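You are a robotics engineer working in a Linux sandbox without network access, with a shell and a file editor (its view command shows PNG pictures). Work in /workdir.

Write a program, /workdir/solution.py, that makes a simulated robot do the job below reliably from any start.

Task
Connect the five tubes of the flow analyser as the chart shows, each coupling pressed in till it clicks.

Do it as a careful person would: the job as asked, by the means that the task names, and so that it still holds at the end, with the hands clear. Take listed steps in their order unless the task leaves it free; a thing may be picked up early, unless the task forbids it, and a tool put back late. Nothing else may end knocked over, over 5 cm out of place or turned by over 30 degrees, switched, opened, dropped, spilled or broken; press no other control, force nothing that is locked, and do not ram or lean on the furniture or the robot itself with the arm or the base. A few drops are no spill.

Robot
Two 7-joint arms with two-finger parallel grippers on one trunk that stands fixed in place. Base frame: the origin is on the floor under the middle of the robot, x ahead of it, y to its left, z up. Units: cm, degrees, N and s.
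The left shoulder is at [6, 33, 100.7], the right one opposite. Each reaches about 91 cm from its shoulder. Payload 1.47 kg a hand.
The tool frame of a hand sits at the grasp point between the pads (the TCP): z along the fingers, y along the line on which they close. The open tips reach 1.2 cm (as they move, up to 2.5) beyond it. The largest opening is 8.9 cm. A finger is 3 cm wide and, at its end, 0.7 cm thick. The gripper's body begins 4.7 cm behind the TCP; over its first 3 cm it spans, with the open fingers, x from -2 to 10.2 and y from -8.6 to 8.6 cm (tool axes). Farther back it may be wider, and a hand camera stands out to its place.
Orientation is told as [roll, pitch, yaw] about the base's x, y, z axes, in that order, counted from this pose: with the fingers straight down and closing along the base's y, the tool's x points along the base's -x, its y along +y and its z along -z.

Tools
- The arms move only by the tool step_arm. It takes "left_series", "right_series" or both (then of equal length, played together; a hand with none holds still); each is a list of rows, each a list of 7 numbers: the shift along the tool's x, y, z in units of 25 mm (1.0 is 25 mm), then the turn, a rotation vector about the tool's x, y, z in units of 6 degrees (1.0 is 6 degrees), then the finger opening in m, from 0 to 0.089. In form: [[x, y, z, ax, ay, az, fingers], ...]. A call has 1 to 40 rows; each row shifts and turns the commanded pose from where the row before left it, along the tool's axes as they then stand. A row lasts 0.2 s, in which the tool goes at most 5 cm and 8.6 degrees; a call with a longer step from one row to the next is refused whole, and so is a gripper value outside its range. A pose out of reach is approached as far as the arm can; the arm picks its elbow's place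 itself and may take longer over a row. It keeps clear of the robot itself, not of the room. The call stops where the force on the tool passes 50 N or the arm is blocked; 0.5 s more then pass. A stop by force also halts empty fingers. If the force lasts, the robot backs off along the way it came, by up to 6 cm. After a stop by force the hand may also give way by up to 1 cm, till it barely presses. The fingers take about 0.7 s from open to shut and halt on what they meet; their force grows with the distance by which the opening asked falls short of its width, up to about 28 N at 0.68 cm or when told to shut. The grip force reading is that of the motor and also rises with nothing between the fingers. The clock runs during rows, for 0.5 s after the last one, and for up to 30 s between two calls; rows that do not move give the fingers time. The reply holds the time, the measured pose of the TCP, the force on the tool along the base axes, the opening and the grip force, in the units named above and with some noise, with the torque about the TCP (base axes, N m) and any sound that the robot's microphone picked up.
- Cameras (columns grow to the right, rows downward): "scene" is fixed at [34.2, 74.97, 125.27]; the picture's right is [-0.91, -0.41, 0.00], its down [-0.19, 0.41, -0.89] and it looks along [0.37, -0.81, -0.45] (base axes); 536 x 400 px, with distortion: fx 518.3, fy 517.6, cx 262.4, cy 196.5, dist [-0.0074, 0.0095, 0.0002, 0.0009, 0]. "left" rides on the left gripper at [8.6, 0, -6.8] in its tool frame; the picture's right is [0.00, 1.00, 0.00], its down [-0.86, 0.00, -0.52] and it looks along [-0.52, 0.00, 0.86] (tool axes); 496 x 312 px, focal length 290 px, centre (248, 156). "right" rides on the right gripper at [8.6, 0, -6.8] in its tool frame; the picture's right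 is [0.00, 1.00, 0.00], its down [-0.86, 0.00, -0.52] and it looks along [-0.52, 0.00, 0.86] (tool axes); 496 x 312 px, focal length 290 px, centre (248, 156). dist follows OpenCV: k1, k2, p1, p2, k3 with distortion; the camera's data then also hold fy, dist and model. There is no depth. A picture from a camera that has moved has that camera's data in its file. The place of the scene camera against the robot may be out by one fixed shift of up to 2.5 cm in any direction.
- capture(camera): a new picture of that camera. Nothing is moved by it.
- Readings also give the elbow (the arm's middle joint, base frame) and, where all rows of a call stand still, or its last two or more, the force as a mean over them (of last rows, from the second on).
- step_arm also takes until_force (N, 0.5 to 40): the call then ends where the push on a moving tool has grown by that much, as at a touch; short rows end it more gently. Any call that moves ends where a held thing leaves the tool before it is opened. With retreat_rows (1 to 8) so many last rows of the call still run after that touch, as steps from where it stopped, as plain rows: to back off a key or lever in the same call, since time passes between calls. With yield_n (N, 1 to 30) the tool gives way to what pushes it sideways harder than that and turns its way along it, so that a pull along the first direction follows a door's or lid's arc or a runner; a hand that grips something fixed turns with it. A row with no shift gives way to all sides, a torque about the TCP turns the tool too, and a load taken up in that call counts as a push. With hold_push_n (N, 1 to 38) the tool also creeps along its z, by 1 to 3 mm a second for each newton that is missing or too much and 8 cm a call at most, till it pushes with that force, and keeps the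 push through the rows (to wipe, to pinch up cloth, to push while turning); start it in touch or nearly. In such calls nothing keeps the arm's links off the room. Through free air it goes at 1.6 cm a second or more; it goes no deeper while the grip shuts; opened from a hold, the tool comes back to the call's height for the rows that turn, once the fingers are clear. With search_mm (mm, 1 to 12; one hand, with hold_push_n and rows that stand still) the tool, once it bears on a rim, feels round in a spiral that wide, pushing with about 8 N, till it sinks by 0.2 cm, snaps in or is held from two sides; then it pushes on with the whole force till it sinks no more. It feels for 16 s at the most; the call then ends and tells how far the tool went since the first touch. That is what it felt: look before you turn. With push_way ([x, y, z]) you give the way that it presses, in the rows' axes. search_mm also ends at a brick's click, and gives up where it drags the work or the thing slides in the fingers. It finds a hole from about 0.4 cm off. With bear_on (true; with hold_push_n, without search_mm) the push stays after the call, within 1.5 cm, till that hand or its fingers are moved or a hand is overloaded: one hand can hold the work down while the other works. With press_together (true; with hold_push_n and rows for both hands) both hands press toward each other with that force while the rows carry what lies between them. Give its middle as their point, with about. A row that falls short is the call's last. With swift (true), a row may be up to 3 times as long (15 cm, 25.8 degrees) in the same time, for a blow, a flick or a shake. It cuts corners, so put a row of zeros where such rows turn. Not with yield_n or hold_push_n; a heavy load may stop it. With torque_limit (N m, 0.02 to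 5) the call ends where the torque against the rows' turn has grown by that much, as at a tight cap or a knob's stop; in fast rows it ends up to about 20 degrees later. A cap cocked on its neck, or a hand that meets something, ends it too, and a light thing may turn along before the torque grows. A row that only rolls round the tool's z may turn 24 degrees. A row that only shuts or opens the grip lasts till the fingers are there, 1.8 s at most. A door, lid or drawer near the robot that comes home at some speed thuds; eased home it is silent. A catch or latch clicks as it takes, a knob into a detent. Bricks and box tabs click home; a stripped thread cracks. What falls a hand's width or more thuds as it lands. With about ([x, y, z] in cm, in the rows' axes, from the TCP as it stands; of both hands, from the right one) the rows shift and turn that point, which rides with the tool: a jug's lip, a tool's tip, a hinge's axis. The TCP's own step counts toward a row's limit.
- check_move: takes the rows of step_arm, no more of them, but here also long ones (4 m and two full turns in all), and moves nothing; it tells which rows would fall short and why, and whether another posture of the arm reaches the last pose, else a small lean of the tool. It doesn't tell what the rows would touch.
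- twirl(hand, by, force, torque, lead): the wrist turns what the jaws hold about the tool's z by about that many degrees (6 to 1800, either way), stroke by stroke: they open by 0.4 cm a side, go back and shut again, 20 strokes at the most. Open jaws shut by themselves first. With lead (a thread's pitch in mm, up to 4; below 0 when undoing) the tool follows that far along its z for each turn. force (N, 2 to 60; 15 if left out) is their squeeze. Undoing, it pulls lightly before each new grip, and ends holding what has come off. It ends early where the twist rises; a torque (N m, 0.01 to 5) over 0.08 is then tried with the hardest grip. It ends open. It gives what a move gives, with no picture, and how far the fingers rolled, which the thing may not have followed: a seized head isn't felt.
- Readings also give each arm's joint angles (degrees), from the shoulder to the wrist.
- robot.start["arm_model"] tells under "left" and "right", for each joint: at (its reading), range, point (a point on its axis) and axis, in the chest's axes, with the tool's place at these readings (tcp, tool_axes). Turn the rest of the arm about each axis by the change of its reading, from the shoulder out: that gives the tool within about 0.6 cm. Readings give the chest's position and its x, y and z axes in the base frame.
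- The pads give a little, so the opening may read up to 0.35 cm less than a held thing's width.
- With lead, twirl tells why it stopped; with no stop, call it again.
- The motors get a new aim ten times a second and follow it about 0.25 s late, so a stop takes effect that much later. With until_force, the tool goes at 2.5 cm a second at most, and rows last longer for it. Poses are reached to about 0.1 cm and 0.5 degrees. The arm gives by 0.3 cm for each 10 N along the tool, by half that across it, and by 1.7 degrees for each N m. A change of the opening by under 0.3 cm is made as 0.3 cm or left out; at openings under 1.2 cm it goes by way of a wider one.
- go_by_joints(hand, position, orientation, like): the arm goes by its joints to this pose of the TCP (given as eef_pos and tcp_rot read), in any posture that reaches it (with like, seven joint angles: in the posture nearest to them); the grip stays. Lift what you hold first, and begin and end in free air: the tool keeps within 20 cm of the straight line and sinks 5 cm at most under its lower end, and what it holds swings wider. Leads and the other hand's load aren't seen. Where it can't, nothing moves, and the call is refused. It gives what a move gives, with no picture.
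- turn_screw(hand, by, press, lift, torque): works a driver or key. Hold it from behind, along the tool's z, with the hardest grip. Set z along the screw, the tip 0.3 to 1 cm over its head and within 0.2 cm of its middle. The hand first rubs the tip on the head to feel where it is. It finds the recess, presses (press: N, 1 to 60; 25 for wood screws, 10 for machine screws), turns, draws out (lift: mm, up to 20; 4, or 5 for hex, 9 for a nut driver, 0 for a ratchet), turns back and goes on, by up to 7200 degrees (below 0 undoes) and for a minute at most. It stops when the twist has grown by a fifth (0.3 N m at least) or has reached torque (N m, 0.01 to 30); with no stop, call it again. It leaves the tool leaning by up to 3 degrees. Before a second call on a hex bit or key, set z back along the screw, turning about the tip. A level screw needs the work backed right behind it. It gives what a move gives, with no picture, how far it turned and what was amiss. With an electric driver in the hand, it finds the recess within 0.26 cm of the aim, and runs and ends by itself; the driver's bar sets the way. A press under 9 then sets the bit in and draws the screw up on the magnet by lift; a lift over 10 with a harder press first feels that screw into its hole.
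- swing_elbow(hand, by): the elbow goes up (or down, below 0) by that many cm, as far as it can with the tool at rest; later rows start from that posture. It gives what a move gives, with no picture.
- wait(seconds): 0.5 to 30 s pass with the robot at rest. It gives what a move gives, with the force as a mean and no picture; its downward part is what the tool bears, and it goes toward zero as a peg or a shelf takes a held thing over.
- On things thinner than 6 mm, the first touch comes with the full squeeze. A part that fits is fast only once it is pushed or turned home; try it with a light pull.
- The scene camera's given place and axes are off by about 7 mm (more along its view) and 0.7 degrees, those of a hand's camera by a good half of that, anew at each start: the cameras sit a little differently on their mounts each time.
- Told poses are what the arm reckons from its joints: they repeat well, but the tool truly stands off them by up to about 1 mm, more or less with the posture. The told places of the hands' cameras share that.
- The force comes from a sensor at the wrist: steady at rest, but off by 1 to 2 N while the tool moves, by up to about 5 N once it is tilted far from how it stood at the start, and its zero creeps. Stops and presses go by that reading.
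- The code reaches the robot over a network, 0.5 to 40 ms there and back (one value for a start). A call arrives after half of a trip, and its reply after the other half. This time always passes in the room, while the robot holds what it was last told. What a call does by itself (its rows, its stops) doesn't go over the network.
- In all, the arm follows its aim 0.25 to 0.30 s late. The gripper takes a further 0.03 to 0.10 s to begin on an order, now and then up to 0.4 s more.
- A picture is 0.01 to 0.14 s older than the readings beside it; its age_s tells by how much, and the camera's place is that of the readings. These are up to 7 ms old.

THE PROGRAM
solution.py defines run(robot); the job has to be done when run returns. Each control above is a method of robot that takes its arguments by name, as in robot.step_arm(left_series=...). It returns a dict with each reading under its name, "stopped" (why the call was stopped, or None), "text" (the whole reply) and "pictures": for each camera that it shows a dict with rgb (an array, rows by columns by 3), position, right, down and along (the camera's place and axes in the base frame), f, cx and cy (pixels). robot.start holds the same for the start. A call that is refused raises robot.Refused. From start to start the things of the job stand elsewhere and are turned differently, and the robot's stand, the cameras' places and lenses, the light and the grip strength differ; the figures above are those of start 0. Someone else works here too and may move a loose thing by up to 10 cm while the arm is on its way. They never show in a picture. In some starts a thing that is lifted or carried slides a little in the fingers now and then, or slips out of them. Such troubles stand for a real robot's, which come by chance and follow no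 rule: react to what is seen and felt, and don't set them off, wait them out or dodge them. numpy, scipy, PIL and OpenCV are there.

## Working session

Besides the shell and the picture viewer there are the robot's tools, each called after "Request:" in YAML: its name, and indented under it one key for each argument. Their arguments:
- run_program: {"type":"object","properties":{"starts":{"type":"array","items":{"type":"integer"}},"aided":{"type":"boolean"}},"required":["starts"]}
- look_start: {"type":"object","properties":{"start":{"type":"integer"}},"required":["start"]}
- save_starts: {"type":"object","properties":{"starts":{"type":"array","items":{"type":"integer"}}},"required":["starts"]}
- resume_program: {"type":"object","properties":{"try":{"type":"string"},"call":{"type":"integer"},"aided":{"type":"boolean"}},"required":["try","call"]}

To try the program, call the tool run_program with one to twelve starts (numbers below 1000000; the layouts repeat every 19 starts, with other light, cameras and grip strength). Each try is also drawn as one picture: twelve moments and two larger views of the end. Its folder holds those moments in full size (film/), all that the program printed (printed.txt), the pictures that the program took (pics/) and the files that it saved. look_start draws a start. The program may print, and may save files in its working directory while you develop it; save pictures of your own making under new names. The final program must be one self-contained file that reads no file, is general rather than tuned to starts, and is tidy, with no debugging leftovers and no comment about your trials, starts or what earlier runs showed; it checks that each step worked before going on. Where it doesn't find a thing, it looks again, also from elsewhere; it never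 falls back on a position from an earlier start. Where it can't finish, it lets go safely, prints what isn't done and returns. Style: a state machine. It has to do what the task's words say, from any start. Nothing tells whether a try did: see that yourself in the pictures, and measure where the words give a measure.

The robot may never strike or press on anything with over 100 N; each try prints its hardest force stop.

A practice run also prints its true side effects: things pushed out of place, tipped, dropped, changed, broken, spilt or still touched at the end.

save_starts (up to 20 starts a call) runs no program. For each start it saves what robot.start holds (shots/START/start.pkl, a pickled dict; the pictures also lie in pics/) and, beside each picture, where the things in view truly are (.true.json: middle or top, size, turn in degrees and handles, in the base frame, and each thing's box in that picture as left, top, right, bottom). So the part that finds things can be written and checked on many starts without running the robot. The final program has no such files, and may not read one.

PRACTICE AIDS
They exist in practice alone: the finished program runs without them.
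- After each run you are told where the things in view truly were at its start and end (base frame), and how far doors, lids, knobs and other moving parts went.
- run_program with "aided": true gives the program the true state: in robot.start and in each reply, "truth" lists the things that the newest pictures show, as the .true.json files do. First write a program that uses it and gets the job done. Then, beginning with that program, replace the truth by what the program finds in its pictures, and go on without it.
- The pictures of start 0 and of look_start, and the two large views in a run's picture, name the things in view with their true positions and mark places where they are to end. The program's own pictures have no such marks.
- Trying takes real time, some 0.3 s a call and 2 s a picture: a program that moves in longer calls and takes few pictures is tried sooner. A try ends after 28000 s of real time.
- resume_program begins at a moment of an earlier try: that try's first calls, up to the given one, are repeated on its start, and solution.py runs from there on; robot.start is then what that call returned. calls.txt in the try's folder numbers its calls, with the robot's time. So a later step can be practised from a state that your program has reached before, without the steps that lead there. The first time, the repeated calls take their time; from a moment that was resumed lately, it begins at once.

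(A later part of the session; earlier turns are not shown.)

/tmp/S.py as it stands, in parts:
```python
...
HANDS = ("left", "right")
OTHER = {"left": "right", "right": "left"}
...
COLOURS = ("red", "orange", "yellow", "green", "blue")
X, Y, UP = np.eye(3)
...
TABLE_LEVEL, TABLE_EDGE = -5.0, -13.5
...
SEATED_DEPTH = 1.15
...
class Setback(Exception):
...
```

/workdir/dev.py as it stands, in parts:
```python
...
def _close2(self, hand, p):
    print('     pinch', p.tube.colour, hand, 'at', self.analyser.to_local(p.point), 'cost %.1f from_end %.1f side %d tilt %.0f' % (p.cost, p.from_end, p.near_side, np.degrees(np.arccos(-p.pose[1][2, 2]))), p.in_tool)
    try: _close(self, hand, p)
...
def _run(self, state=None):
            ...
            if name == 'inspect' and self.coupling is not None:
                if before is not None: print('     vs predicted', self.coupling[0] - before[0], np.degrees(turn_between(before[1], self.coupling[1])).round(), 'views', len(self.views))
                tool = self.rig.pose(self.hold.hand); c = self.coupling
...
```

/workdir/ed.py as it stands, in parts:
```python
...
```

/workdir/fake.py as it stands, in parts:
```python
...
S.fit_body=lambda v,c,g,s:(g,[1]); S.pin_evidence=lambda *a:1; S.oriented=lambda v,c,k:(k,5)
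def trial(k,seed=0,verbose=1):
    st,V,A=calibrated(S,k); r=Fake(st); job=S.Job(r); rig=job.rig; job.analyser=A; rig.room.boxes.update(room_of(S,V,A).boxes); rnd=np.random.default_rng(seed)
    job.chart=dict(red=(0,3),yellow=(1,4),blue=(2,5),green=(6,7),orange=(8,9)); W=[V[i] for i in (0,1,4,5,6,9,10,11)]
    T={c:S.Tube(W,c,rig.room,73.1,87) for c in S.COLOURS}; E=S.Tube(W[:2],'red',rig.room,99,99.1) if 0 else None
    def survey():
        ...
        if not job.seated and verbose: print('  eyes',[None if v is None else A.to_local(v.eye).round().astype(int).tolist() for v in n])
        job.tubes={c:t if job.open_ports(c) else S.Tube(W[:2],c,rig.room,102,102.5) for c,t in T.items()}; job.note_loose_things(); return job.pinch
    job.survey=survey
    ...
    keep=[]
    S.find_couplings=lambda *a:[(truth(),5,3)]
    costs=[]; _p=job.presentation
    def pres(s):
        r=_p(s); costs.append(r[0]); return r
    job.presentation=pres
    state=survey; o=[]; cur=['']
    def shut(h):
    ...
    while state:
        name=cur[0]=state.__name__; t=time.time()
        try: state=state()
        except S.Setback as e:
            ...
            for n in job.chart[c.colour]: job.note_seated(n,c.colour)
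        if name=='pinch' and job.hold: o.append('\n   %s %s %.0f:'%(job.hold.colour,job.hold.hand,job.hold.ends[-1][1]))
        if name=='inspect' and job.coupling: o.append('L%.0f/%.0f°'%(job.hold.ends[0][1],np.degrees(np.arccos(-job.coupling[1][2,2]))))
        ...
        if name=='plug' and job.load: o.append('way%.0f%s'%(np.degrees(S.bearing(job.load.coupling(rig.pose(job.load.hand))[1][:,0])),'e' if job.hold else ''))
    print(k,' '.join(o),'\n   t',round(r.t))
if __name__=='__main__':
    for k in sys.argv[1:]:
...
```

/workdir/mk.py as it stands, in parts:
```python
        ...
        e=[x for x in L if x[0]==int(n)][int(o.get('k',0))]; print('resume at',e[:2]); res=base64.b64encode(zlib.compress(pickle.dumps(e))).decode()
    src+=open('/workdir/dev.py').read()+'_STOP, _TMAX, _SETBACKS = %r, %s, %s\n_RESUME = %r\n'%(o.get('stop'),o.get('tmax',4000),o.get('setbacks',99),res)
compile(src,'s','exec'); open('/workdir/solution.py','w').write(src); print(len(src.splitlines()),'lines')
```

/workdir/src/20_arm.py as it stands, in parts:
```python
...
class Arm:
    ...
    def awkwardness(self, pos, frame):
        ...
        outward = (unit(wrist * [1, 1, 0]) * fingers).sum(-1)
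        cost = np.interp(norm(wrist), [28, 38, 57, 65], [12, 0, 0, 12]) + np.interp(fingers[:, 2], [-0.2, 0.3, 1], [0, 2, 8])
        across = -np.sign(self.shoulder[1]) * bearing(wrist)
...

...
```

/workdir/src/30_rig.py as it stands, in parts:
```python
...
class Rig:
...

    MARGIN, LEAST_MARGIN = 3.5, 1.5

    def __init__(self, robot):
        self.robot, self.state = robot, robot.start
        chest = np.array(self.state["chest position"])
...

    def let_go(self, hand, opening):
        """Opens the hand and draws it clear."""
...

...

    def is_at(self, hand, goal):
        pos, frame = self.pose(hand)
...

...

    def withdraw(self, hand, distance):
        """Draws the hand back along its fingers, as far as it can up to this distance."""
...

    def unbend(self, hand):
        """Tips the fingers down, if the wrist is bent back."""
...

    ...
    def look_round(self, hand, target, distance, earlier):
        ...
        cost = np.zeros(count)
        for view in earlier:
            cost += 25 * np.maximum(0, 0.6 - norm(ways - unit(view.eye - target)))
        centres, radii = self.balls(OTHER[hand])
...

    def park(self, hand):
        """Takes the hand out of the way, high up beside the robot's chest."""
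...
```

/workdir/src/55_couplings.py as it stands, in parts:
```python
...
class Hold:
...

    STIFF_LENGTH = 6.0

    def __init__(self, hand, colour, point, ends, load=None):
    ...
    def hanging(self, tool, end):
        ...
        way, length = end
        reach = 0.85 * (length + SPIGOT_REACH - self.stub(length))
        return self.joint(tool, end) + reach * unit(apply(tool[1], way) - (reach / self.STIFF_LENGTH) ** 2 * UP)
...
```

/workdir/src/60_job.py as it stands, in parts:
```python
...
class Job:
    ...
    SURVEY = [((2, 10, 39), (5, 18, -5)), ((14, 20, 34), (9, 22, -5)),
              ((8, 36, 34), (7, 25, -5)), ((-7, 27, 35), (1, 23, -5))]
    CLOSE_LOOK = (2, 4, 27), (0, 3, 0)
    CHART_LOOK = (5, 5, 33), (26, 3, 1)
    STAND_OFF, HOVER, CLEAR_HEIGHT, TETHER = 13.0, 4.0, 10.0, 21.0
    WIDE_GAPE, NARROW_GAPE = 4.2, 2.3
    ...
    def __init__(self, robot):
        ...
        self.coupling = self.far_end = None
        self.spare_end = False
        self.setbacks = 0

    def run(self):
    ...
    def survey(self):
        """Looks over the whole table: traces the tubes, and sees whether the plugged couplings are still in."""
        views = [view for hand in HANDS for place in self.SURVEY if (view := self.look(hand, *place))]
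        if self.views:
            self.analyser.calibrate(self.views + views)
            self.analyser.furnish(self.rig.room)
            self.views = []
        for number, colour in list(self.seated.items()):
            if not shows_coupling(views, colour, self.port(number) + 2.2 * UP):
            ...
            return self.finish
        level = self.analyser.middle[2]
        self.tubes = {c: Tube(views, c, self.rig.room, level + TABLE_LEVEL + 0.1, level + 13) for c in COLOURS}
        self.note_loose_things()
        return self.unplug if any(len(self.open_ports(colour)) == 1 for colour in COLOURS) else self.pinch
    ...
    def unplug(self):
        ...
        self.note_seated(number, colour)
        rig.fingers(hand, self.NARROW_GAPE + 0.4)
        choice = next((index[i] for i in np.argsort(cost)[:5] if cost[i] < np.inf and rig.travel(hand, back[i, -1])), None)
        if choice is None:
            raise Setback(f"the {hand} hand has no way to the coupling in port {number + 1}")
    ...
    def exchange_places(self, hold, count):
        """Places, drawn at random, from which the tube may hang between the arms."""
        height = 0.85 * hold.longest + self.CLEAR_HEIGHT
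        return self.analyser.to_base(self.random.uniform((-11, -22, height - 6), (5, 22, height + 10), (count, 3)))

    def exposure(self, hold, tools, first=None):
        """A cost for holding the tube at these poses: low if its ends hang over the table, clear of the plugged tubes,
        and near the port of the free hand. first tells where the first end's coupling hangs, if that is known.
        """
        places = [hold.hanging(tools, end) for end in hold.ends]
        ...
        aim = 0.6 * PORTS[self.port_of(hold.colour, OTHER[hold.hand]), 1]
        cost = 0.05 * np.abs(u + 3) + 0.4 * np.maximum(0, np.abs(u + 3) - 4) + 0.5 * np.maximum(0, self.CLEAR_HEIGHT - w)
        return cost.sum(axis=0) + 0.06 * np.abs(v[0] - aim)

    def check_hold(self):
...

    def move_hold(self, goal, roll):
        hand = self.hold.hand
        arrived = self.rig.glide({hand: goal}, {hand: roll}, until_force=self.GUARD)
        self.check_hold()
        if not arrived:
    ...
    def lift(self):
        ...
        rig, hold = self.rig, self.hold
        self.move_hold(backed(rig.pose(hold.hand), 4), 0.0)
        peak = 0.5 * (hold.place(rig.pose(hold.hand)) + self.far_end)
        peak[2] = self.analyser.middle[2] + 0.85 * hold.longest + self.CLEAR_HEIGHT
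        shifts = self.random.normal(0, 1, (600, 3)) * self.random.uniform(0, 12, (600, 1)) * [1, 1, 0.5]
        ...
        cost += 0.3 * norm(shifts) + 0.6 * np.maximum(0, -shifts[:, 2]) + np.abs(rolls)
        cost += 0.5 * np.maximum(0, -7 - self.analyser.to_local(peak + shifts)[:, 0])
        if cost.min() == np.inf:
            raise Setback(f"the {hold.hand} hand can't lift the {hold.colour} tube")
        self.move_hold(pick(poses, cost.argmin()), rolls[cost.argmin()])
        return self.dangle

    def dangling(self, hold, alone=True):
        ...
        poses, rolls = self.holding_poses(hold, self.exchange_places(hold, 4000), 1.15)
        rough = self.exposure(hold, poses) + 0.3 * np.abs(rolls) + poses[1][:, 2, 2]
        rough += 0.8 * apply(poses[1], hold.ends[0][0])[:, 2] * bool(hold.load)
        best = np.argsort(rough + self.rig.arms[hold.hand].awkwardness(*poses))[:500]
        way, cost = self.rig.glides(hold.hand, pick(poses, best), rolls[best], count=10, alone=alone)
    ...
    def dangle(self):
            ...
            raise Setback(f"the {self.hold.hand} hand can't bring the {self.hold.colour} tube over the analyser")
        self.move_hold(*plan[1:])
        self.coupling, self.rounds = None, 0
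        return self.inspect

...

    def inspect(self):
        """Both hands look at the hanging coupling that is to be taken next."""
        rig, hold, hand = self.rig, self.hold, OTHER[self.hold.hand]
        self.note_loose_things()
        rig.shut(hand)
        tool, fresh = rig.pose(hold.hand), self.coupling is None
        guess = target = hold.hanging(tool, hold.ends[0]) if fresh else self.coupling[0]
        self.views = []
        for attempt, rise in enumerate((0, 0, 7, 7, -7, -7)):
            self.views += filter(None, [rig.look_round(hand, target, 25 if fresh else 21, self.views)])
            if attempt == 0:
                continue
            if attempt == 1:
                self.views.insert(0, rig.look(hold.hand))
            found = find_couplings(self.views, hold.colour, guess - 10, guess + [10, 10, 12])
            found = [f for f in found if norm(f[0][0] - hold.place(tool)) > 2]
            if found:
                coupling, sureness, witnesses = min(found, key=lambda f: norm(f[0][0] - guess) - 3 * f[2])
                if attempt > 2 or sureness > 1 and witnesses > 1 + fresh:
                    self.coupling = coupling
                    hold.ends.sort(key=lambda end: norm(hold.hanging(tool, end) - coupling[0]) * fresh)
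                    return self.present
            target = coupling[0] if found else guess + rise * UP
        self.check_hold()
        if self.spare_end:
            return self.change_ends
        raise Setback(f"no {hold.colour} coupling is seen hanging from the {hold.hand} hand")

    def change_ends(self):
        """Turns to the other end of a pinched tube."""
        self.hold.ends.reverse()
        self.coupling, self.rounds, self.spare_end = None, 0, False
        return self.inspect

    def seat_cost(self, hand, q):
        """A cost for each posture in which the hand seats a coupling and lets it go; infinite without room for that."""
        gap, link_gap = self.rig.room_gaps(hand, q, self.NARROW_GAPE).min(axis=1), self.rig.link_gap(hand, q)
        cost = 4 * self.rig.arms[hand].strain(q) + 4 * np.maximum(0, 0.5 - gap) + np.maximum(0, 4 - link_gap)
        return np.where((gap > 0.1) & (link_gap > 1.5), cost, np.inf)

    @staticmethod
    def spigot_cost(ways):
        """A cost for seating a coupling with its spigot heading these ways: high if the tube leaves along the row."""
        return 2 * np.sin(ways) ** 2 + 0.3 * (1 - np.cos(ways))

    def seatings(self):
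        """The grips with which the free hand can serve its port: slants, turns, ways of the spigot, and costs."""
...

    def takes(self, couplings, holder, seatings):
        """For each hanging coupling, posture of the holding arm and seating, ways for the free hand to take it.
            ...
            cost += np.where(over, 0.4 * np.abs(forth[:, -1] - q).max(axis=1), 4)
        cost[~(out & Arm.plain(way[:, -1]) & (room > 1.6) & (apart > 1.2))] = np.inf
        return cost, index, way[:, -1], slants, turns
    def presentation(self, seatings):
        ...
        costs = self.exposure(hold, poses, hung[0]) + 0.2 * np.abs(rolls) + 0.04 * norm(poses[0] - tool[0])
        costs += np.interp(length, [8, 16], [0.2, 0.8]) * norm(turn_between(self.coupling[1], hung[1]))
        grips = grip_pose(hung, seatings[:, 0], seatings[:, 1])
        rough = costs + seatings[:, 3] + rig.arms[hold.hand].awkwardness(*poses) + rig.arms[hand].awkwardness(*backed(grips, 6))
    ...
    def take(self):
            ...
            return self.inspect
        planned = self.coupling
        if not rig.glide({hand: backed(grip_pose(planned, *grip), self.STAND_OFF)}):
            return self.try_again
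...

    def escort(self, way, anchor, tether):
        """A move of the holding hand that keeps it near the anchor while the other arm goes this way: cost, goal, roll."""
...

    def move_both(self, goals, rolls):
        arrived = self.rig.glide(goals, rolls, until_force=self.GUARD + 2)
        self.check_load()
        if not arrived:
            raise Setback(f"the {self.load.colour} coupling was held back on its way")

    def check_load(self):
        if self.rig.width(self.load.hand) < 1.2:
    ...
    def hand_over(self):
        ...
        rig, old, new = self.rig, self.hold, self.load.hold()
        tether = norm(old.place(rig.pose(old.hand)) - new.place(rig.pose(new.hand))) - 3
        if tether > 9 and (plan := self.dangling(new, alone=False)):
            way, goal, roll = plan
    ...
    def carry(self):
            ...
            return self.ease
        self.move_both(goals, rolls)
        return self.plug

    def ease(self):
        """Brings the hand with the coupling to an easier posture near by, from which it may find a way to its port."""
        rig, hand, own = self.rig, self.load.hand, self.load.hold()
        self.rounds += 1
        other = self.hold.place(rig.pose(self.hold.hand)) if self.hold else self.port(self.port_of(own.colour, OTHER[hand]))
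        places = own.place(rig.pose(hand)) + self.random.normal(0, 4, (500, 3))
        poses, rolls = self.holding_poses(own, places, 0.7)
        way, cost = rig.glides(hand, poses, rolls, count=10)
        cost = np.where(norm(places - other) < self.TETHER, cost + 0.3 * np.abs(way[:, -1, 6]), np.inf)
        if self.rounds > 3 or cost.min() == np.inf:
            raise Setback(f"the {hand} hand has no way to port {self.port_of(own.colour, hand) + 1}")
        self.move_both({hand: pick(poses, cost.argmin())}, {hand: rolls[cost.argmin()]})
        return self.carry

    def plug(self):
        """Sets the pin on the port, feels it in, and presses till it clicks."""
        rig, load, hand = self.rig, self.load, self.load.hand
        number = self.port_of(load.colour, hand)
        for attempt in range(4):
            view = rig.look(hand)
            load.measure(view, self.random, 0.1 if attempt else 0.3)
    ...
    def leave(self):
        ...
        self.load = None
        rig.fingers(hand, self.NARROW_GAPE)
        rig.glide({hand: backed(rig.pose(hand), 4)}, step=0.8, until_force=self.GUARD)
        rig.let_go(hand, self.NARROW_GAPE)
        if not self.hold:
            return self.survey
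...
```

```bash
cd /workdir
cat > /tmp/e2.py <<'E'
from ed import *
sub(A,'np.interp(norm(wrist), [28, 38, 57, 65], [12, 0, 0, 12])','np.interp(norm(wrist), [28, 38, 61, 69, 71.5], [12, 0, 0, 4, 12])')
# eased glide
sub(R,'''    MARGIN, LEAST_MARGIN = 3.5, 1.5
''','''    MARGIN, LEAST_MARGIN = 3.5, 1.5
    # A start and a stop spread over one swing of a hanging tube leave it at rest.
    EASING = np.array([0.1, 0.2, 0.2, 0.2, 0.2, 0.1])
''')
between(R,'    def let_go(self','    def is_at(','''    def let_go(self, hand, opening, distance=9.0):
        """Opens the hand and draws it clear; if a tube holds it back, it goes back and tries another way."""
        self.fingers(hand, opening)
        start = self.pose(hand)
        for attempt in range(4):
            if self.withdraw(hand, distance, 0.3 * attempt):
                break
            self.glide({hand: between(start, self.pose(hand), 0.4)}, step=1.0, until_force=5)
        self.unbend(hand)

    def glide(self, goals, rolls=None, step=3.0, turn=0.13, eased=False, **options):
        """Moves the hands in straight lines to their goals, in steps of this size. Tells whether they got there."""
        starts, rolls = {h: self.pose(h) for h in goals}, {**dict.fromkeys(HANDS, 0.0), **(rolls or {})}
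        spans = [max(norm(goal[0] - starts[h][0]) / step,
                     (norm(turn_between(starts[h][1], goal[1] @ about(UP, -rolls[h]))) + abs(rolls[h])) / turn)
                 for h, goal in goals.items()]
        count, done = max(1, int(np.ceil(max(spans)))), 0.0
        for steps in np.array_split(np.full(count, 1 / count), (count + 34) // 35):
            shares = done + np.cumsum([0, *np.convolve(steps, self.EASING if eased else 1)])
            done, series = shares[-1], {}
            for hand, goal in goals.items():
                pos, frame = map(np.array, zip(*(between(starts[hand], goal, share, rolls[hand]) for share in shares)))
                to_tool = np.swapaxes(frame[:-1], 1, 2)
                shift = apply(to_tool, np.diff(pos, axis=0)) / 2.5
                spin = apply(to_tool, turn_between(frame[:-1], frame[1:])) / np.radians(6)
                series[hand + "_series"] = np.insert(np.hstack([shift, spin]), 6, self.asked[hand] / 100, axis=1).tolist()
            self.state = self.robot.step_arm(**series, **options)
            if self.state["stopped"] or "out of reach" in self.state["text"]:
                return False
        return all(self.is_at(h, goal) for h, goal in goals.items())

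''')
between(R,'    def withdraw(self','    def unbend(','''    def withdraw(self, hand, distance, veer):
        """Draws the hand back by up to this distance, along its fingers or veering off them. Tells whether nothing held it."""
        pos, frame = self.pose(hand)
        aside = heading(np.array(self.random.uniform(-np.pi, np.pi)))
        wanted = distance * frame @ unit(veer * aside - UP)
        shifts = (wanted + self.random.normal(0, 0.2 * distance, (60, 3))) * self.random.uniform(0.3, 1, (60, 1))
        shifts[0], rolls = wanted, self.random.normal(0, veer, 60)
        goals = pos + shifts, frame @ about(UP, rolls)
        cost = self.glides(hand, goals, rolls, count=4)[1] + norm(shifts - wanted)
        if cost.min() == np.inf:
            return True
        self.glide({hand: pick(goals, cost.argmin())}, step=0.5, turn=0.05, until_force=4)
        return not self.state["stopped"]

''')
between(R,'        for view in earlier:\n','    def park(','''        before = [unit(view.eye - target) for view in earlier]
        for way in before:
            cost += 25 * np.maximum(0, 0.6 - norm(ways - way))
        if len(before) > 1:
            cost += 10 * np.maximum(0, 0.3 - np.abs(ways @ unit(np.cross(*before[-2:]))))
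        centres, radii = self.balls(OTHER[hand])
        sight = np.linspace(target + 4 * ways, eyes, 10, axis=1)
        cost += 3 * np.maximum(0, 3 - gap_between((sight, np.zeros(10)), (centres[0], radii)))
        past_fingers = 0.25 * self.random.choice([-1, 1], (count, 1)) * heading(sides + np.pi / 2) - 0.05 * UP
        return self.look(hand) if self.reach(hand, *camera_pose(eyes, target + distance * past_fingers, UP), cost) else None

''')
# job
sub(J,'''              ((8, 36, 34), (7, 25, -5)), ((-7, 27, 35), (1, 23, -5))]
''','''              ((8, 36, 34), (7, 25, -5)), ((-7, 27, 35), (1, 23, -5))]
    FRONT_SURVEY = [((-11, 20, 31), (-8, 18, -5)), ((-7, 6, 32), (-8, 10, -5))]
''')
sub(J,'13.0, 4.0, 10.0, 21.0','13.0, 4.0, 12.0, 21.0')
sub(J,'''        self.spare_end = False
        self.setbacks = 0
''','''        self.strand, self.failed_grips = np.zeros((0, 3)), []
        self.spare_end, self.look_further = False, True
        self.setbacks = 0
''')
between(J,'        views = [view for hand in HANDS for place in self.SURVEY','        if self.views:','''        places = self.SURVEY + self.FRONT_SURVEY * self.look_further
        views = [view for hand in HANDS for place in places if (view := self.look(hand, *place))]
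        self.look_further = False
''')
between(J,'        level = self.analyser.middle[2]','        self.note_loose_things()','''        low, high = self.analyser.middle + [(-22, -52, TABLE_LEVEL + 0.1), (34, 52, 13)]
        self.tubes = {colour: Tube(views, colour, self.rig.room, low, high) for colour in COLOURS}
''')
sub(J,'''            rig.fingers(hand, self.NARROW_GAPE + 0.4)
            rig.withdraw(hand, 10)
''','''            rig.let_go(hand, self.NARROW_GAPE + 0.4)
''')
sub(J,'''        height = 0.85 * hold.longest + self.CLEAR_HEIGHT
        return self.analyser.to_base(self.random.uniform((-11, -22, height - 6), (5, 22, height + 10), (count, 3)))''',
'''        height = Hold.SAG * hold.longest + self.CLEAR_HEIGHT
        return self.analyser.to_base(self.random.uniform((-9, -22, height - 6), (8, 22, height + 10), (count, 3)))''')
sub(J,'cost = 0.05 * np.abs(u + 3) + 0.4 * np.maximum(0, np.abs(u + 3) - 4)','cost = 0.1 * np.abs(u) + 0.4 * np.maximum(0, np.abs(u) - 4)')
sub(J,'''    def move_hold(self, goal, roll):
        hand = self.hold.hand
        arrived = self.rig.glide({hand: goal}, {hand: roll}, until_force=self.GUARD)
''','''    def move_hold(self, goal, roll, hanging=True):
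        """Moves the holding hand: smoothly if the tube hangs free, and else slowly, feeling for whatever holds it back."""
        hand, manner = self.hold.hand, {"step": 2.6, "eased": True} if hanging else {"until_force": self.GUARD}
        arrived = self.rig.glide({hand: goal}, {hand: roll}, **manner)
''')
sub(J,'self.move_hold(backed(rig.pose(hold.hand), 4), 0.0)','self.move_hold(backed(rig.pose(hold.hand), 4), 0.0, hanging=False)')
sub(J,'+ 0.85 * hold.longest + self.CLEAR_HEIGHT','+ Hold.SAG * hold.longest + self.CLEAR_HEIGHT')
sub(J,'0.5 * np.maximum(0, -7 - self.analyser.to_local(peak + shifts)[:, 0])','0.6 * np.maximum(0, -3 - self.analyser.to_local(peak + shifts)[:, 0])')
sub(J,'''        self.move_hold(pick(poses, cost.argmin()), rolls[cost.argmin()])
        return self.dangle''','''        self.move_hold(pick(poses, cost.argmin()), rolls[cost.argmin()], hanging=False)
        return self.dangle''')
sub(J,'''        self.move_hold(*plan[1:])
        self.coupling, self.rounds = None, 0
''','''        self.move_hold(*plan[1:])
        self.coupling, self.rounds, self.failed_grips = None, 0, []
''')
between(J,'    def inspect(self):','    def seat_cost(','''    def inspect(self):
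        """Both hands look at the hanging coupling that is to be taken next."""
        rig, hold, hand = self.rig, self.hold, OTHER[self.hold.hand]
        self.note_loose_things()
        rig.shut(hand)
        tool, fresh = rig.pose(hold.hand), self.coupling is None
        guess = target = hold.hanging(tool, hold.ends[0]) if fresh else self.coupling[0]
        leeway = 6 + 0.4 * hold.ends[0][1]
        span = np.minimum(leeway, [13, 13, 17])
        self.views, found = [], None
        for attempt, rise in enumerate((0, 7, -7, 12, 0, 0)):
            self.views += filter(None, [rig.look_round(hand, target, 27 if fresh and not found else 21, self.views)])
            if attempt == 0:
                continue
            if attempt == 1:
                self.views.insert(0, rig.look(hold.hand))
            seen = find_couplings(self.views, hold.colour, guess - span, guess + span)
            seen = [f for f in seen if norm(f[0][0] - hold.place(tool)) > 3.3 and norm(f[0][0] - guess) < leeway]
            found = min(seen, key=lambda f: norm(f[0][0] - guess) - 6 * f[2], default=None)
            coupling, sureness, support = found or ((guess + rise * UP, None), 0, 0)
            target = coupling[0]
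            if support > 1.7 and (attempt > 3 or sureness > 1 and (not fresh or attempt > 1 and support > 2.5)):
                self.coupling = coupling
                return self.trace if fresh else self.present
        self.check_hold()
        if self.spare_end:
            return self.change_ends
        raise Setback(f"no {hold.colour} coupling is seen hanging from the {hold.hand} hand")

    def trace(self):
        """Traces the tube where it leaves the hanging coupling, and makes sure that no other tube has come along."""
        rig, hold, (middle, frame) = self.rig, self.hold, self.coupling
        tool = rig.pose(hold.hand)
        hold.ends.sort(key=lambda end: norm(hold.hanging(tool, end) - middle))
        low, high = hold.place(tool) + [(-15, -15, 0), (15, 15, 8)]
        low[2] = self.analyser.middle[2] + 6
        for colour in (colour for colour in COLOURS if colour != hold.colour and self.open_ports(colour)):
            points = Tube(self.views, colour, rig.room, low, high).points
            lying = self.tubes[colour].balls()[:, :3]
            if np.sum(norm(points[:, None] - lying).min(axis=1, initial=np.inf) > 2) >= 8:
                raise Setback(f"the {colour} tube hangs on the {hold.colour} one")
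        strand = (Tube(self.views, hold.colour, rig.room, low, high).points - middle) @ frame
        self.strand = strand[(norm(strand) > 2.6) & (norm(strand) < 10) & (norm(strand - (hold.place(tool) - middle) @ frame) > 2)]
        return self.present

    def change_ends(self):
        """Turns to the other end of a pinched tube."""
        self.hold.ends.reverse()
        self.coupling, self.rounds, self.failed_grips, self.spare_end = None, 0, [], False
        return self.inspect

''')
sub(J,'return 2 * np.sin(ways) ** 2 + 0.3 * (1 - np.cos(ways))','return 1.5 * np.sin(ways) ** 2 + 1.2 * (1 - np.cos(ways))')
between(J,'    def seatings(self):','    def takes(','''    def grip_cost(self, slants, turns):
        """A cost for each grip on the hanging coupling: high if its tube gets into the fingers, or if such a grip has failed."""
        pos, frame = grip_pose((np.zeros(3), np.eye(3)), slants, turns)
        gaps = finger_gap(np.einsum("gpi,gij->gpj", self.strand - pos[:, None], frame), self.WIDE_GAPE)
        cost = np.interp(np.sort(np.insert(gaps, [0, 0], 9, axis=1))[:, 1], [-0.5, 0.2, 1.2], [10, 3, 0])
        return cost + sum(3 * np.exp(-8 * (slants - slant) ** 2) * (np.cos(turns - turn) > 0) for slant, turn in self.failed_grips)

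    def seatings(self):
        """The grips with which the free hand can serve its port: slants, turns, ways of the spigot, and costs."""
        hand, count = OTHER[self.hold.hand], 24
        number = self.port_of(self.hold.colour, hand)
        slants, ways = np.meshgrid(np.linspace(-0.45, 1.05, 16), np.arange(count) * 2 * np.pi / count, indexing="ij")
        seats = grip_pose(upright(self.port(number), -SEATED_DEPTH, ways.ravel()), slants.ravel(), 0.0)
        q, index = self.rig.arms[hand].postures(*seats)
        cost = np.full(ways.size, np.inf)
        if len(q):
            np.minimum.at(cost, index, self.seat_cost(hand, q))
        cost = cost.reshape(ways.shape) + (slants - 0.45) ** 2
        turns, slants = np.repeat([0, np.pi], len(cost)), np.tile(slants[:, 0], 2)
        cost = np.vstack([cost, np.roll(cost, count // 2, axis=1)]) + self.spigot_cost(ways[0])
        cost += self.grip_cost(slants, turns)[:, None]
        fit = np.flatnonzero(cost.min(axis=1) < cost.min() + 6)
        if not len(fit):
            raise Setback(f"the {hand} hand has no room at port {number + 1}")
        return np.column_stack([slants, turns, ways[0, cost.argmin(axis=1)], cost.min(axis=1)])[fit]

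''')
between(J,'        planned = self.coupling\n','    def escort(','''        self.failed_grips.append(grip)
        planned = self.coupling
        if not rig.glide({hand: backed(grip_pose(planned, *grip), self.STAND_OFF)}):
            return self.try_again
        for distance, manner in ((5.0, {"step": 1.6}), (0.0, {"step": 1.0, "until_force": 5})):
            self.views.append(rig.look(hand))
            coupling, shares = fit_body(self.views, hold.colour, self.coupling, [0.7, 0.7, 0.7, 0.2, 0.2])
            self.coupling, _ = oriented(self.views, hold.colour, coupling)
            if shares[-1] < 0.4 or norm(turn_between(planned[1], self.coupling[1])) > 0.6:
                return self.try_again
            if not rig.glide({hand: backed(grip_pose(self.coupling, *grip), distance)}, **manner):
                return self.try_again
        rig.fingers(hand, 0)
        load = Load(hand, hold.colour, rig.pose(hand), self.coupling)
        if not 1.3 < rig.width(hand) < 1.65 or load.measure(rig.look(hand), self.random, np.inf) > 0.5:
            return self.try_again
        self.load, self.coupling, self.rounds = load, None, 0
        return self.carry if hold.load else self.hand_over

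    def try_again(self):
        """Draws back from a coupling that wasn't taken well, to look at it afresh."""
        self.rig.let_go(OTHER[self.hold.hand], self.WIDE_GAPE)
        self.check_hold()
        self.coupling = None
        self.rounds += 1
        return self.inspect

''')
between(J,'    def move_both(','    def check_load(','''    def move_both(self, goals, rolls):
        """Moves the loaded hand and the one that has the tube's other end, slowly. Tells whether nothing held them back."""
        arrived = self.rig.glide(goals, rolls, until_force=self.GUARD + 2)
        self.check_load()
        return arrived

''')
sub(J,'new.place(rig.pose(new.hand))) - 3\n        if tether > 9','new.place(rig.pose(new.hand))) - 4.5\n        if tether > 8')
sub(J,'''        self.move_both(goals, rolls)
        return self.plug
''','''        arrived = self.move_both(goals, rolls) if self.hold else rig.glide(goals, rolls, step=1.6, turn=0.1, eased=True)
        self.check_load()
        return self.plug if arrived else self.ease
''')
between(J,'        rig.fingers(hand, self.NARROW_GAPE)\n        rig.glide({hand: backed(rig.pose(hand), 4)}','        if not self.hold:','''        rig.fingers(hand, self.NARROW_GAPE)
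        rig.glide({hand: backed(rig.pose(hand), 3)}, step=0.8, until_force=5)
        rig.let_go(hand, self.NARROW_GAPE, 12)
''')
sub(J,'''        self.views = []
        last = next(''','''        self.views, self.look_further = [], True
        last = next(''')
sub(C,'    STIFF_LENGTH = 6.0\n','    STIFF_LENGTH, SAG = 6.0, 0.9\n')
sub(C,'reach = 0.85 * (length','reach = self.SAG * (length')
E
python3 /tmp/e2.py; python3 lint.py
python3 - <<'E'
from ed import *
F='/workdir/fake.py'
sub(F,"T={c:S.Tube(W,c,rig.room,73.1,87) for c in S.COLOURS}; E=S.Tube(W[:2],'red',rig.room,99,99.1) if 0 else None","T=traces(S,k)[2]; E=S.Tube.__new__(S.Tube); E.points=E.body_points=np.zeros((0,3)); E.bodies=[]; job.trace=lambda:job.present; job.trace.__name__='trace'")
sub(F,"S.Tube(W[:2],c,rig.room,102,102.5)","E")
sub(F,"S.find_couplings=lambda *a:[(truth(),5,3)]","S.find_couplings=lambda *a:[(truth(),5,3)]")
D='/workdir/dev.py'
sub(D,"p.tube.colour, hand, 'at', self.analyser.to_local(p.point), 'cost %.1f from_end %.1f side %d tilt %.0f' % (p.cost, p.from_end, p.near_side,","p.spot.colour, hand, 'at', self.analyser.to_local(p.spot.point), 'cost %.1f from_end %.1f tilt %.0f' % (p.cost, p.spot.from_end,")
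E
(OMP_NUM_THREADS=1 python3 fake.py 3 > /tmp/f0.txt 2>&1 & OMP_NUM_THREADS=1 python3 fake.py 2 > /tmp/f1.txt 2>&1; wait); cat /tmp/f0.txt /tmp/f1.txt
```

```text
unused local step in glide
unused local turn in glide
unused local fit in reach
unused local vivid in __init__
unused local margin in finger_mask
unused local side in finger_mask
unused local gate in calibrate
unused local middle in measure
unused local frame in measure
unused local colour in shows_coupling
unused local place in shows_coupling
unused local tool in strands
unused local places in survey
unused local view in survey
unused local low in survey
unused local high in survey
unused local w in burden
unused local clutter in pinch_options
unused local made in pinch_options
unused local tools in exposure
unused local tube in takes
unused local centres in takes
unused local radii in takes
unused local postures in present
unused local slants in present
unused local turns in present
unused: []
unknown attrs: ['shape']
long lines: 9
  eyes [[2, 10, 39], [14, 20, 34], [8, 36, 34], [-7, 27, 35], [2, -10, 39], [14, -20, 34], [8, -36, 34], [-7, -27, 35]]
Traceback (most recent call last):
  File "/workdir/fake.py", line 83, in <module>
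    t=time.time(); trial(int(k)); print('   real',round(time.time()-t))
                   ~~~~~^^^^^^^^
  File "/workdir/fake.py", line 69, in trial
    try: state=state()
               ~~~~~^^
  File "/tmp/S.py", line 1542, in pinch
    tubes = [(self.burden(tube), tube) for colour, tube in self.tubes.items() if self.open_ports(colour) and len(tube.balls())]
              ~~~~~~~~~~~^^^^^^
  File "/tmp/S.py", line 1509, in burden
    if other is not tube and self.open_ports(other.colour):
                                             ^^^^^^^^^^^^
AttributeError: 'Tube' object has no attribute 'colour'
  eyes [[2, 10, 39], [14, 20, 34], [8, 36, 34], [-7, 27, 35], [2, -10, 39], [14, -20, 34], [8, -36, 34], [-7, -27, 35]]
Traceback (most recent call last):
  File "/workdir/fake.py", line 83, in <module>
    t=time.time(); trial(int(k)); print('   real',round(time.time()-t))
                   ~~~~~^^^^^^^^
  File "/workdir/fake.py", line 69, in trial
    try: state=state()
               ~~~~~^^
  File "/tmp/S.py", line 1542, in pinch
    tubes = [(self.burden(tube), tube) for colour, tube in self.tubes.items() if self.open_ports(colour) and len(tube.balls())]
              ~~~~~~~~~~~^^^^^^
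  File "/tmp/S.py", line 1509, in burden
    if other is not tube and self.open_ports(other.colour):
                                             ^^^^^^^^^^^^
AttributeError: 'Tube' object has no attribute 'colour'
```

```bash
cd /workdir; python3 - <<'E'
from ed import *
F='/workdir/fake.py'
sub(F,"E.bodies=[];","E.bodies=[]; E.colour='red';")
sub(F,"else E for c,t","else emptied(t) for c,t")
sub(F,"def trial(","def emptied(t):\n    E=S.Tube.__new__(S.Tube); E.points=E.body_points=np.zeros((0,3)); E.bodies=[]; E.colour=t.colour; return E\ndef trial(")
sub(J,'failed_grips','tried_grips',0)
sub(J,'or if such a grip has failed','or if one like it has failed')
E
(OMP_NUM_THREADS=1 python3 fake.py 3 > /tmp/f0.txt 2>&1 & OMP_NUM_THREADS=1 python3 fake.py 2 > /tmp/f1.txt 2>&1; wait); cat /tmp/f0.txt /tmp/f1.txt | grep -v eyes | sed 's/take\[/[/g; s/, /,/g'
```

```text
All five tubes are connected.
3 
   red left 20: L10/90° P2(4) L10/84° P1() [3,3,26] s9- L31/102° P2(6) L31/99° P2(4) L31/100° P1() [-2,-9,13] s14- way-7e way-30 
   yellow left 22: L8/56° P2(1) L8/32° P2(2) L8/44° P1() [2,4,27] s26+ L31/86° P2(5) L31/81° P1() [-2,-5,21] s14- way90e way90 
   blue left 25: L5/64° P1() [-2,3,27] s-20- L31/114° P1() [0,-1,14] s54- way173e way-7 
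   orange right 24: L6/56° P2(3) L6/25° P0() [-4,13,28] s37+ L31/76° P2(4) L31/74° P1() [-2,11,18] s-14+ way7e way-30 
   green right 21: L9/76° P1() [-1,6,26] s37+ L31/118° P1() [-3,3,12] s26- way-15e way-30 
   t 896
   real 70
All five tubes are connected.
2 
   red left 23: L7/140° P2(4) L7/80° P1() [-2,-1,23] s3+ L31/67° P2(4) L31/65° P2(3) L31/67° P2(4) L31/65° P2(4) L31/66° P2(3) L31/67° 
     SETBACK(present) the red coupling can't be brought where it can be taken
    P0() 
   green right 23: L7/82° P1() [0,1,29] s32+ L31/84° P1() [0,3,13] s-14+ way-23e way-30 
   blue left 19: L11/108° P2(6) L11/112° P1() [4,0,27] s20- L31/110° P1() [2,-2,19] s43- way60e way-60 
   yellow left 30: L30/79° P2(4) L30/81° P1() [4,0,13] s3- L31/81° P2(5) L31/84° P2(5) L31/80° P2(5) L31/84° P0() [1,-4,13] s37- 
     SETBACK(ease) the left hand has no way to port 2
    EASE 
   orange right 24: L6/124° P0() [2,2,37] s49+ L31/117° P2(5) [-1,11,10] s60- way157e way-90 
   t 890
   real 70
```

```bash
cd /workdir; python3 - <<'E'
from ed import *
F='/workdir/fake.py'
sub(F,"        name=cur[0]=state.__name__; t=time.time()\n","        name=cur[0]=state.__name__; t=time.time(); t0=r.t; before=job.coupling\n        if HOOK: HOOK(name,job,r)\n")
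sub(F,"        if name=='pinch' and job.hold","        spent[name]=spent.get(name,0)+r.t-t0\n        if name=='inspect' and job.coupling and before: o.append('d%.0f/%.0f°'%(S.norm(job.coupling[0]-before[0]),np.degrees(S.norm(S.turn_between(before[1],job.coupling[1])))))\n        if name=='pinch' and job.hold")
sub(F,"    state=survey; o=[]","    spent={}; state=survey; o=[]")
sub(F,"'\\n   t',round(r.t))","'\\n   t',round(r.t),{k:round(v) for k,v in spent.items()})")
sub(F,"def emptied","HOOK=None\ndef emptied")
sub(F,"        r=_p(s); costs.append(r[0]); return r","        r=_p(s); costs.extend([stay[0],r[0]]); return r\n    stay=[0]; _t=job.takes\n    def takes(c,h,s):\n        r=_t(c,h,s)\n        if len(s)==150: stay[0]=r[0].min()\n        return r\n    job.takes=takes")
E
(OMP_NUM_THREADS=1 python3 fake.py 4 > /tmp/f0.txt 2>&1 & OMP_NUM_THREADS=1 python3 fake.py 2 > /tmp/f1.txt 2>&1; wait); cat /tmp/f0.txt /tmp/f1.txt | grep -v eyes | sed 's/take\[/[/g; s/, /,/g'
```

```text
All five tubes are connected.
4 
   orange right 23: L7/122° P0() [3,6,34] s43+ L31/69° P2(inf,5) d1/41° L31/70° P1() [-1,19,16] s14- way165e way-38 
   green right 25: L5/76° P1() [0,5,33] s49+ L31/87° P1() [1,2,15] s9- way-23e way-38 
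   blue left 25: L5/7° P2(inf,4) d0/1° L5/28° P1() [-4,4,31] s49+ L31/103° P2(9,5) d0/2° L31/104° P1() [2,2,23] s60- way75e way-8 
   yellow left 26: L4/81° P2(inf,4) d0/3° L4/100° P1() [4,1,38] s43+ L31/74° P2(inf,5) d1/34° L31/76° P1() [3,-7,18] s9- way38e way15 
   red left 25: L5/136° P2(11,4) d1/8° L5/65° P0() [0,-3,36] s60+ L31/124° P2(11,5) d0/3° L31/123° P1() [0,-5,17] s43- way68e way0 
   t 856 {'survey': 108,'pinch': 60,'lift': 80,'dangle': 39,'inspect': 133,'trace': 0,'present': 41,'take': 112,'hand_over': 36,'carry': 96,'plug': 53,'leave': 93,'finish': 2}
   real 60
All five tubes are connected.
2 
   red left 23: L7/140° P2(13,4) d1/10° L7/80° P1() [-2,-1,23] s3+ L31/67° P2(inf,4) d1/171° L31/65° P2(inf,3) d1/160° L31/67° P2(inf,4) d2/161° L31/65° P2(inf,4) d2/97° L31/66° P2(inf,3) d1/86° L31/67° 
     SETBACK(present) the red coupling can't be brought where it can be taken
    P0() 
   green right 23: L7/82° P1() [0,1,29] s32+ L31/84° P1() [0,3,13] s-14+ way-23e way-30 
   blue left 19: L11/108° P2(inf,6) d1/13° L11/112° P1() [4,0,27] s20- L31/110° P1() [2,-2,19] s43- way60e way-60 
   yellow left 30: L30/79° P2(8,4) d0/13° L30/81° P1() [4,0,13] s3- L31/81° P2(inf,5) d1/138° L31/84° P2(inf,5) d2/178° L31/80° P2(inf,5) d2/74° L31/84° P0() [1,-4,13] s37- 
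     SETBACK(ease) the left hand has no way to port 2
    EASE 
   orange right 24: L6/124° P1() [2,2,37] s49+ L31/117° P2(5,5) [-1,11,10] s60- way157e way-90 
   t 890 {'survey': 112,'pinch': 60,'lift': 78,'dangle': 41,'inspect': 172,'trace': 0,'present': 79,'take': 101,'hand_over': 55,'recover': 50,'carry': 54,'plug': 32,'leave': 53,'ease': 0,'finish': 2}
   real 70
```

```bash
cd /workdir; grep -h -E -A1 'vs predicted' runs/019_*/debug.txt | grep -o -E 'vs predicted.*views [0-9]|len [0-9.]*' | paste - - | sed -E 's/ +/ /g; s/vs predicted//; s/(\.[0-9])[0-9]/\1/g' ; grep -h -o -E 'presentation [0-9.]{3}[0-9]* roll [-0-9]*' runs/019_*/debug.txt | sed -E 's/presentation ([0-9.]{3})[0-9]*/\1/' | tr '\n' ';'
```

```text
 [ 0.1 -0.0 -0.1] [-1. 1. 1.] views 3	len 31.4
 [-0.1 0.0 -0.0] [-5. -2. -0.] views 3	len 31.4
 [ 0.0 -0.1 -0.2] [-4. -3. -1.] views 3	len 31.4
 [ 1.3 -2.8 -1.2] [ -3. 4. -73.] views 3	len 31.4
 [ 0.0 0.0 -0.1] [-0. -0. -0.] views 3	len 31.4
 [-2.6 0.1 -1.2] [ 12. 25. -39.] views 3	len 5.4
 [2.2 2.7 0.6] [ 5. 2. 30.] views 3	len 18.0
 [ 2.9 3.4 -3.4] [-15. -5. -43.] views 5	len 31.4
 [-1.5 0.7 -0.4] [ 13. 17. -24.] views 3	len 6.5
 [-3.3 2.9 5.6] [ 4. -10. 17.] views 3	len 31.4
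 [ 2.3 -2.2 0.2] [-16. -14. -42.] views 3	len 12.3
 [-0.0 -0.0 -0.1] [ -6. 1. -13.] views 3	len 5.4
 [ 0.0 -0.0 -0.0] [ 20. -49. 85.] views 5	len 5.4
 [ 2.7 -0.6 -0.4 ] [-1. 19. -2.] views 3	len 31.4
 [-0.7 -0.1 1.2] [-7. 39. 1.] views 5	len 3.8
 [-1.6 -0.1 -0.6] [ 4. 0. 122.] views 4	len 26.2
 [6.6 5. 6.7] [-3. -1. -5.] views 5	len 26.2
 [-1.4 -0.5 -0.4] [-17. 14. 16.] views 5	len 5.5
4.5 roll -100;4.7 roll 175;2.3 roll 54;6.1 roll 189;4.3 roll 190;4.3 roll 115;4.9 roll -206;2.7 roll 15;3.2 roll -81;6.1 roll 95;6.3 roll -296;3.0 roll 92;5.2 roll 97;4.2 roll 8;
```

```bash
cd /workdir; cp src/60_job.py /tmp/60_before.py; cat > t_carry.py <<'E'
import fake,pickle
from fake import *
def hook(name,job,r):
    if name=='ease':
        rig,load=job.rig,job.load; hand=load.hand; number,ways=job.port_of(load.colour,hand),np.linspace(-np.pi,np.pi,48,endpoint=False)
        above,seats=(load.tool(S.upright(job.port(number),h,ways)) for h in (job.HOVER,-S.SEATED_DEPTH))
        tw=rig.arms[hand].rolls_to(rig.joints(hand),above[1]); way,cost=rig.glides(hand,above,tw,count=10,alone=not job.hold); w2,made=rig.arms[hand].follow(rig.joints(hand,48),above,10,tw)
        down,m2=rig.arms[hand].follow(way[:,-1],seats,1); sc=job.seat_cost(hand,down[:,0])
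        print('q',np.degrees(rig.joints(hand)).round(),'other',np.degrees(rig.joints(S.OTHER[hand])).round(),'made',made.sum(),'clear',np.isfinite(cost).sum(),'seat',(np.isfinite(cost+sc)&m2).sum(), 'hold',bool(job.hold))
        for i in np.flatnonzero(made)[::4]: g=rig.gaps(hand,way[i]); print('   way',np.degrees(ways[i]).round(),'cost',cost[i].round(1),sc[i].round(1),(list(rig.room.boxes)+['other','loose'])[g[:,:-1].min(0).argmin()],g[:,:-1].min().round(1),np.degrees(way[i,-1]).round())
fake.HOOK=hook
for k in sys.argv[1:]: trial(int(k))
E
OMP_NUM_THREADS=1 python3 t_carry.py 2 | head -30 | cut -c1-200 | grep -v -E 'eyes|L31'
```

```text
q [[ 56.  49. -25.  69. -35.  70. -41.]] other [[ 32.  21.  11.  76. -65.  57. 141.]] made 28 clear 26 seat 16 hold True
   way -180.0 cost 0.4 0.0 other 1.1 [ 58.  32. -38. 114. -16.  10.  52.]
   way -150.0 cost 1.6 inf other 1.3 [ 67.  42. -45.  98. -11.  36.  79.]
   way -120.0 cost inf inf other 0.8 [ 60.  58. -46.  69.   0.  69.  96.]
   way 60.0 cost 0.1 inf other -1.6 [   1.   53.   13.   62.   26.   77. -112.]
   way 90.0 cost 0.0 0.0 other -0.4 [ -3.  36.  18.  93.  36.  46. -97.]
   way 120.0 cost 0.0 inf other 0.2 [-10.  30.  31. 111.  32.  15. -68.]
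   way 150.0 cost 0.2 0.3 other 0.6 [ 16.  25.   5. 119.  -1.  -1.  -3.]
All five tubes are connected.
2 
     SETBACK(present) the red coupling can't be brought where it can be taken
    P0() 
     SETBACK(ease) the left hand has no way to port 2
    EASE 
   t 890 {'survey': 112, 'pinch': 60, 'lift': 78, 'dangle': 41, 'inspect': 172, 'trace': 0, 'present': 79, 'take': 101, 'hand_over': 55, 'recover': 50, 'carry': 54, 'plug': 32, 'leave': 53, 'ease': 0,
```

```bash
cd /workdir; cat > /tmp/e3.py <<'E'
from ed import *
between(J,'    def ease(self):','    def plug(self):','''    def ease(self):
        """Brings the hands that have the tube to easier postures near by, from which they may find a way to the port."""
        rig, own = self.rig, self.load.hold()
        self.rounds += 1
        if self.rounds > 3:
            raise Setback(f"the {own.hand} hand has no way to port {self.port_of(own.colour, own.hand) + 1}")
        for hold, other in [(self.hold, own), (own, self.hold)] if self.hold else [(own, None)]:
            hand, place = hold.hand, hold.place(rig.pose(hold.hand))
            anchor = other.place(rig.pose(other.hand)) if other else self.port(self.port_of(own.colour, OTHER[hand]))
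            places = place + self.random.normal(0, 4, (500, 3))
            poses, rolls = self.holding_poses(hold, places, 0.9)
            way, cost = rig.glides(hand, poses, rolls, count=10)
            excess = norm(places - anchor) - self.TETHER
            cost += 0.3 * np.abs(way[:, -1, 6]) + 0.3 * np.abs(rolls) + 0.3 * np.maximum(0, excess)
            cost[excess > max(0, norm(place - anchor) - self.TETHER - 1)] = np.inf
            if cost.min() < np.inf:
                self.move_both({hand: pick(poses, cost.argmin())}, {hand: rolls[cost.argmin()]})
        return self.carry

''')
sub(J,'(room > 1.6) & (apart > 1.2))] = np.inf','(room > 1.6) & (apart > 1.6))] = np.inf')
sub(J,'''        return cost.sum(axis=0) + 0.06 * np.abs(v[0] - aim)
''','''        way, length = hold.ends[0]
        toppling = np.interp(apply(tools[1], way)[..., 2], [-0.2, 0.4, 0.9], [0, 0.7, 4]) * np.interp(length, [8, 16], [0, 1])
        return cost.sum(axis=0) + 0.06 * np.abs(v[0] - aim) + toppling
''')
sub(J,'''        """A cost for holding the tube at these poses: low if its ends hang over the table, clear of the plugged tubes,
        and near the port of the free hand. first tells where the first end's coupling hangs, if that is known.
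''','''        """A cost for holding the tube at these poses: low if its ends hang over the analyser, clear of the plugged tubes
        and near the port of the free hand, and don't leave the hand upward. first is where the first end hangs, if known.
''')
sub(J,'''+ 0.3 * np.abs(rolls) + poses[1][:, 2, 2]
        rough += 0.8 * apply(poses[1], hold.ends[0][0])[:, 2] * bool(hold.load)
''','''+ 0.3 * np.abs(rolls) + 2 * poses[1][:, 2, 2]
''')
sub(J,'''        costs += np.interp(length, [8, 16], [0.2, 0.8]) * norm(turn_between(self.coupling[1], hung[1]))
''','''        doubt = 0.4 * norm(turn_between(self.coupling[1], hung[1])) + 1.5 * norm(poses[1][:, 2] - tool[1][2])
        costs += np.interp(length, [8, 16], [0.3, 1]) * doubt
''')
E
python3 /tmp/e3.py; (OMP_NUM_THREADS=1 python3 fake.py 8 10 > /tmp/f0.txt 2>&1 & OMP_NUM_THREADS=1 python3 fake.py 2 3 > /tmp/f1.txt 2>&1; wait); cat /tmp/f0.txt /tmp/f1.txt | grep -v -E 'eyes|real|All five' | sed -E 's/take\[[^]]*\]//g; s/, /,/g; s/ P[01]\(\)//g; s/\{.*//'; python3 mk.py tmax=1300
```

```text
8 
   orange right 23: L7/95° P2(inf,6) d1/8° L7/81°  s32- L31/103°  s49- way150e way83 
   green right 23: L7/72°  s26+ L31/84°  s37- way-172e way-53 
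   blue left 21: L9/42° P2(inf,2) d3/39° L9/15°  s60+ L31/98° P2(inf,7) d0/16° L31/97°  s-14+ way38e EASE EASE EASE 
     SETBACK(ease) the right hand has no way to port 6
    EASE 
   yellow left 22: L8/90°  s14+ L31/79°  s14- way-23e way7 
   red left 24: L6/96°  s60+ L31/104°  s54- way120e EASE EASE EASE 
     SETBACK(ease) the right hand has no way to port 4
    EASE 
   t 837 
10 
   orange right 23: L7/124°  s60+ L31/82°  s54- way142e way-37 
   yellow left 25: L5/50° P2(inf,3) d0/3° L5/26°  s49+ L31/84° P2(inf,4) d0/2° L31/83°  s14- way30e way68 
   red left 24: L6/80° P2(7,3) d0/6° L6/22°  s37+ L31/99° P2(inf,6) d0/15° L31/99°  s-20+ way8e way8 
   green right 23: L7/67° P2(inf,3) d1/12° L7/30°  s37+ L31/76° P2(inf,5) d1/17° L31/75°  s-20+ way-8e way-8 
   blue left 21: L9/44° P2(inf,1) d1/16° L9/20°  s49+ L31/102°  s54- way173e way30 
   t 904 
2 
   red left 23: L7/140° P2(13,5) d1/10° L7/80°  s3+ L31/66°  s9- EASE way23e way15 
   green right 23: L7/84°  s32+ L31/86°  s32- way173e way-8 
   blue left 19: L11/110° P2(inf,8) d1/20° L11/111°  s-9- L31/112°  s60- way75e way-7 
   yellow left 30: L30/79° P2(inf,5) d0/5° L30/80°  s3- L31/83° P2(inf,7) d1/64° L31/84° P2(11,7) d1/104° L31/82° P2(inf,7) d1/97° L31/84°  s20- way82e way-15 
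   orange right 24: L6/129°  s60+ L31/124° P2(inf,7) d1/18° L31/126°  s54- way150e way-37 
   t 914 
3 
   red left 20: L10/96° P2(9,5) d1/10° L10/70°  s9- L31/101° P2(inf,7) d1/34° L31/99°  s54- way-142e way-15 
   yellow left 22: L8/46° P2(inf,2) d2/23° L8/19°  s54+ L31/82° P2(inf,4) d0/3° L31/82°  s14- way-23e way83 
   blue left 25: L5/51°  s20+ L31/103° P2(inf,7) d0/9° L31/101°  s-14+ way22e way0 
   orange right 24: L6/53° P2(7,3) d1/11° L6/34°  s49+ L31/73° P2(inf,4) d1/7° L31/72°  s14- way-150e way-53 
   green right 21: L9/72°  s26+ L31/112° P2(inf,8) d1/21° L31/109°  s43- way-75e way-0 
   t 891 
2179 lines
```

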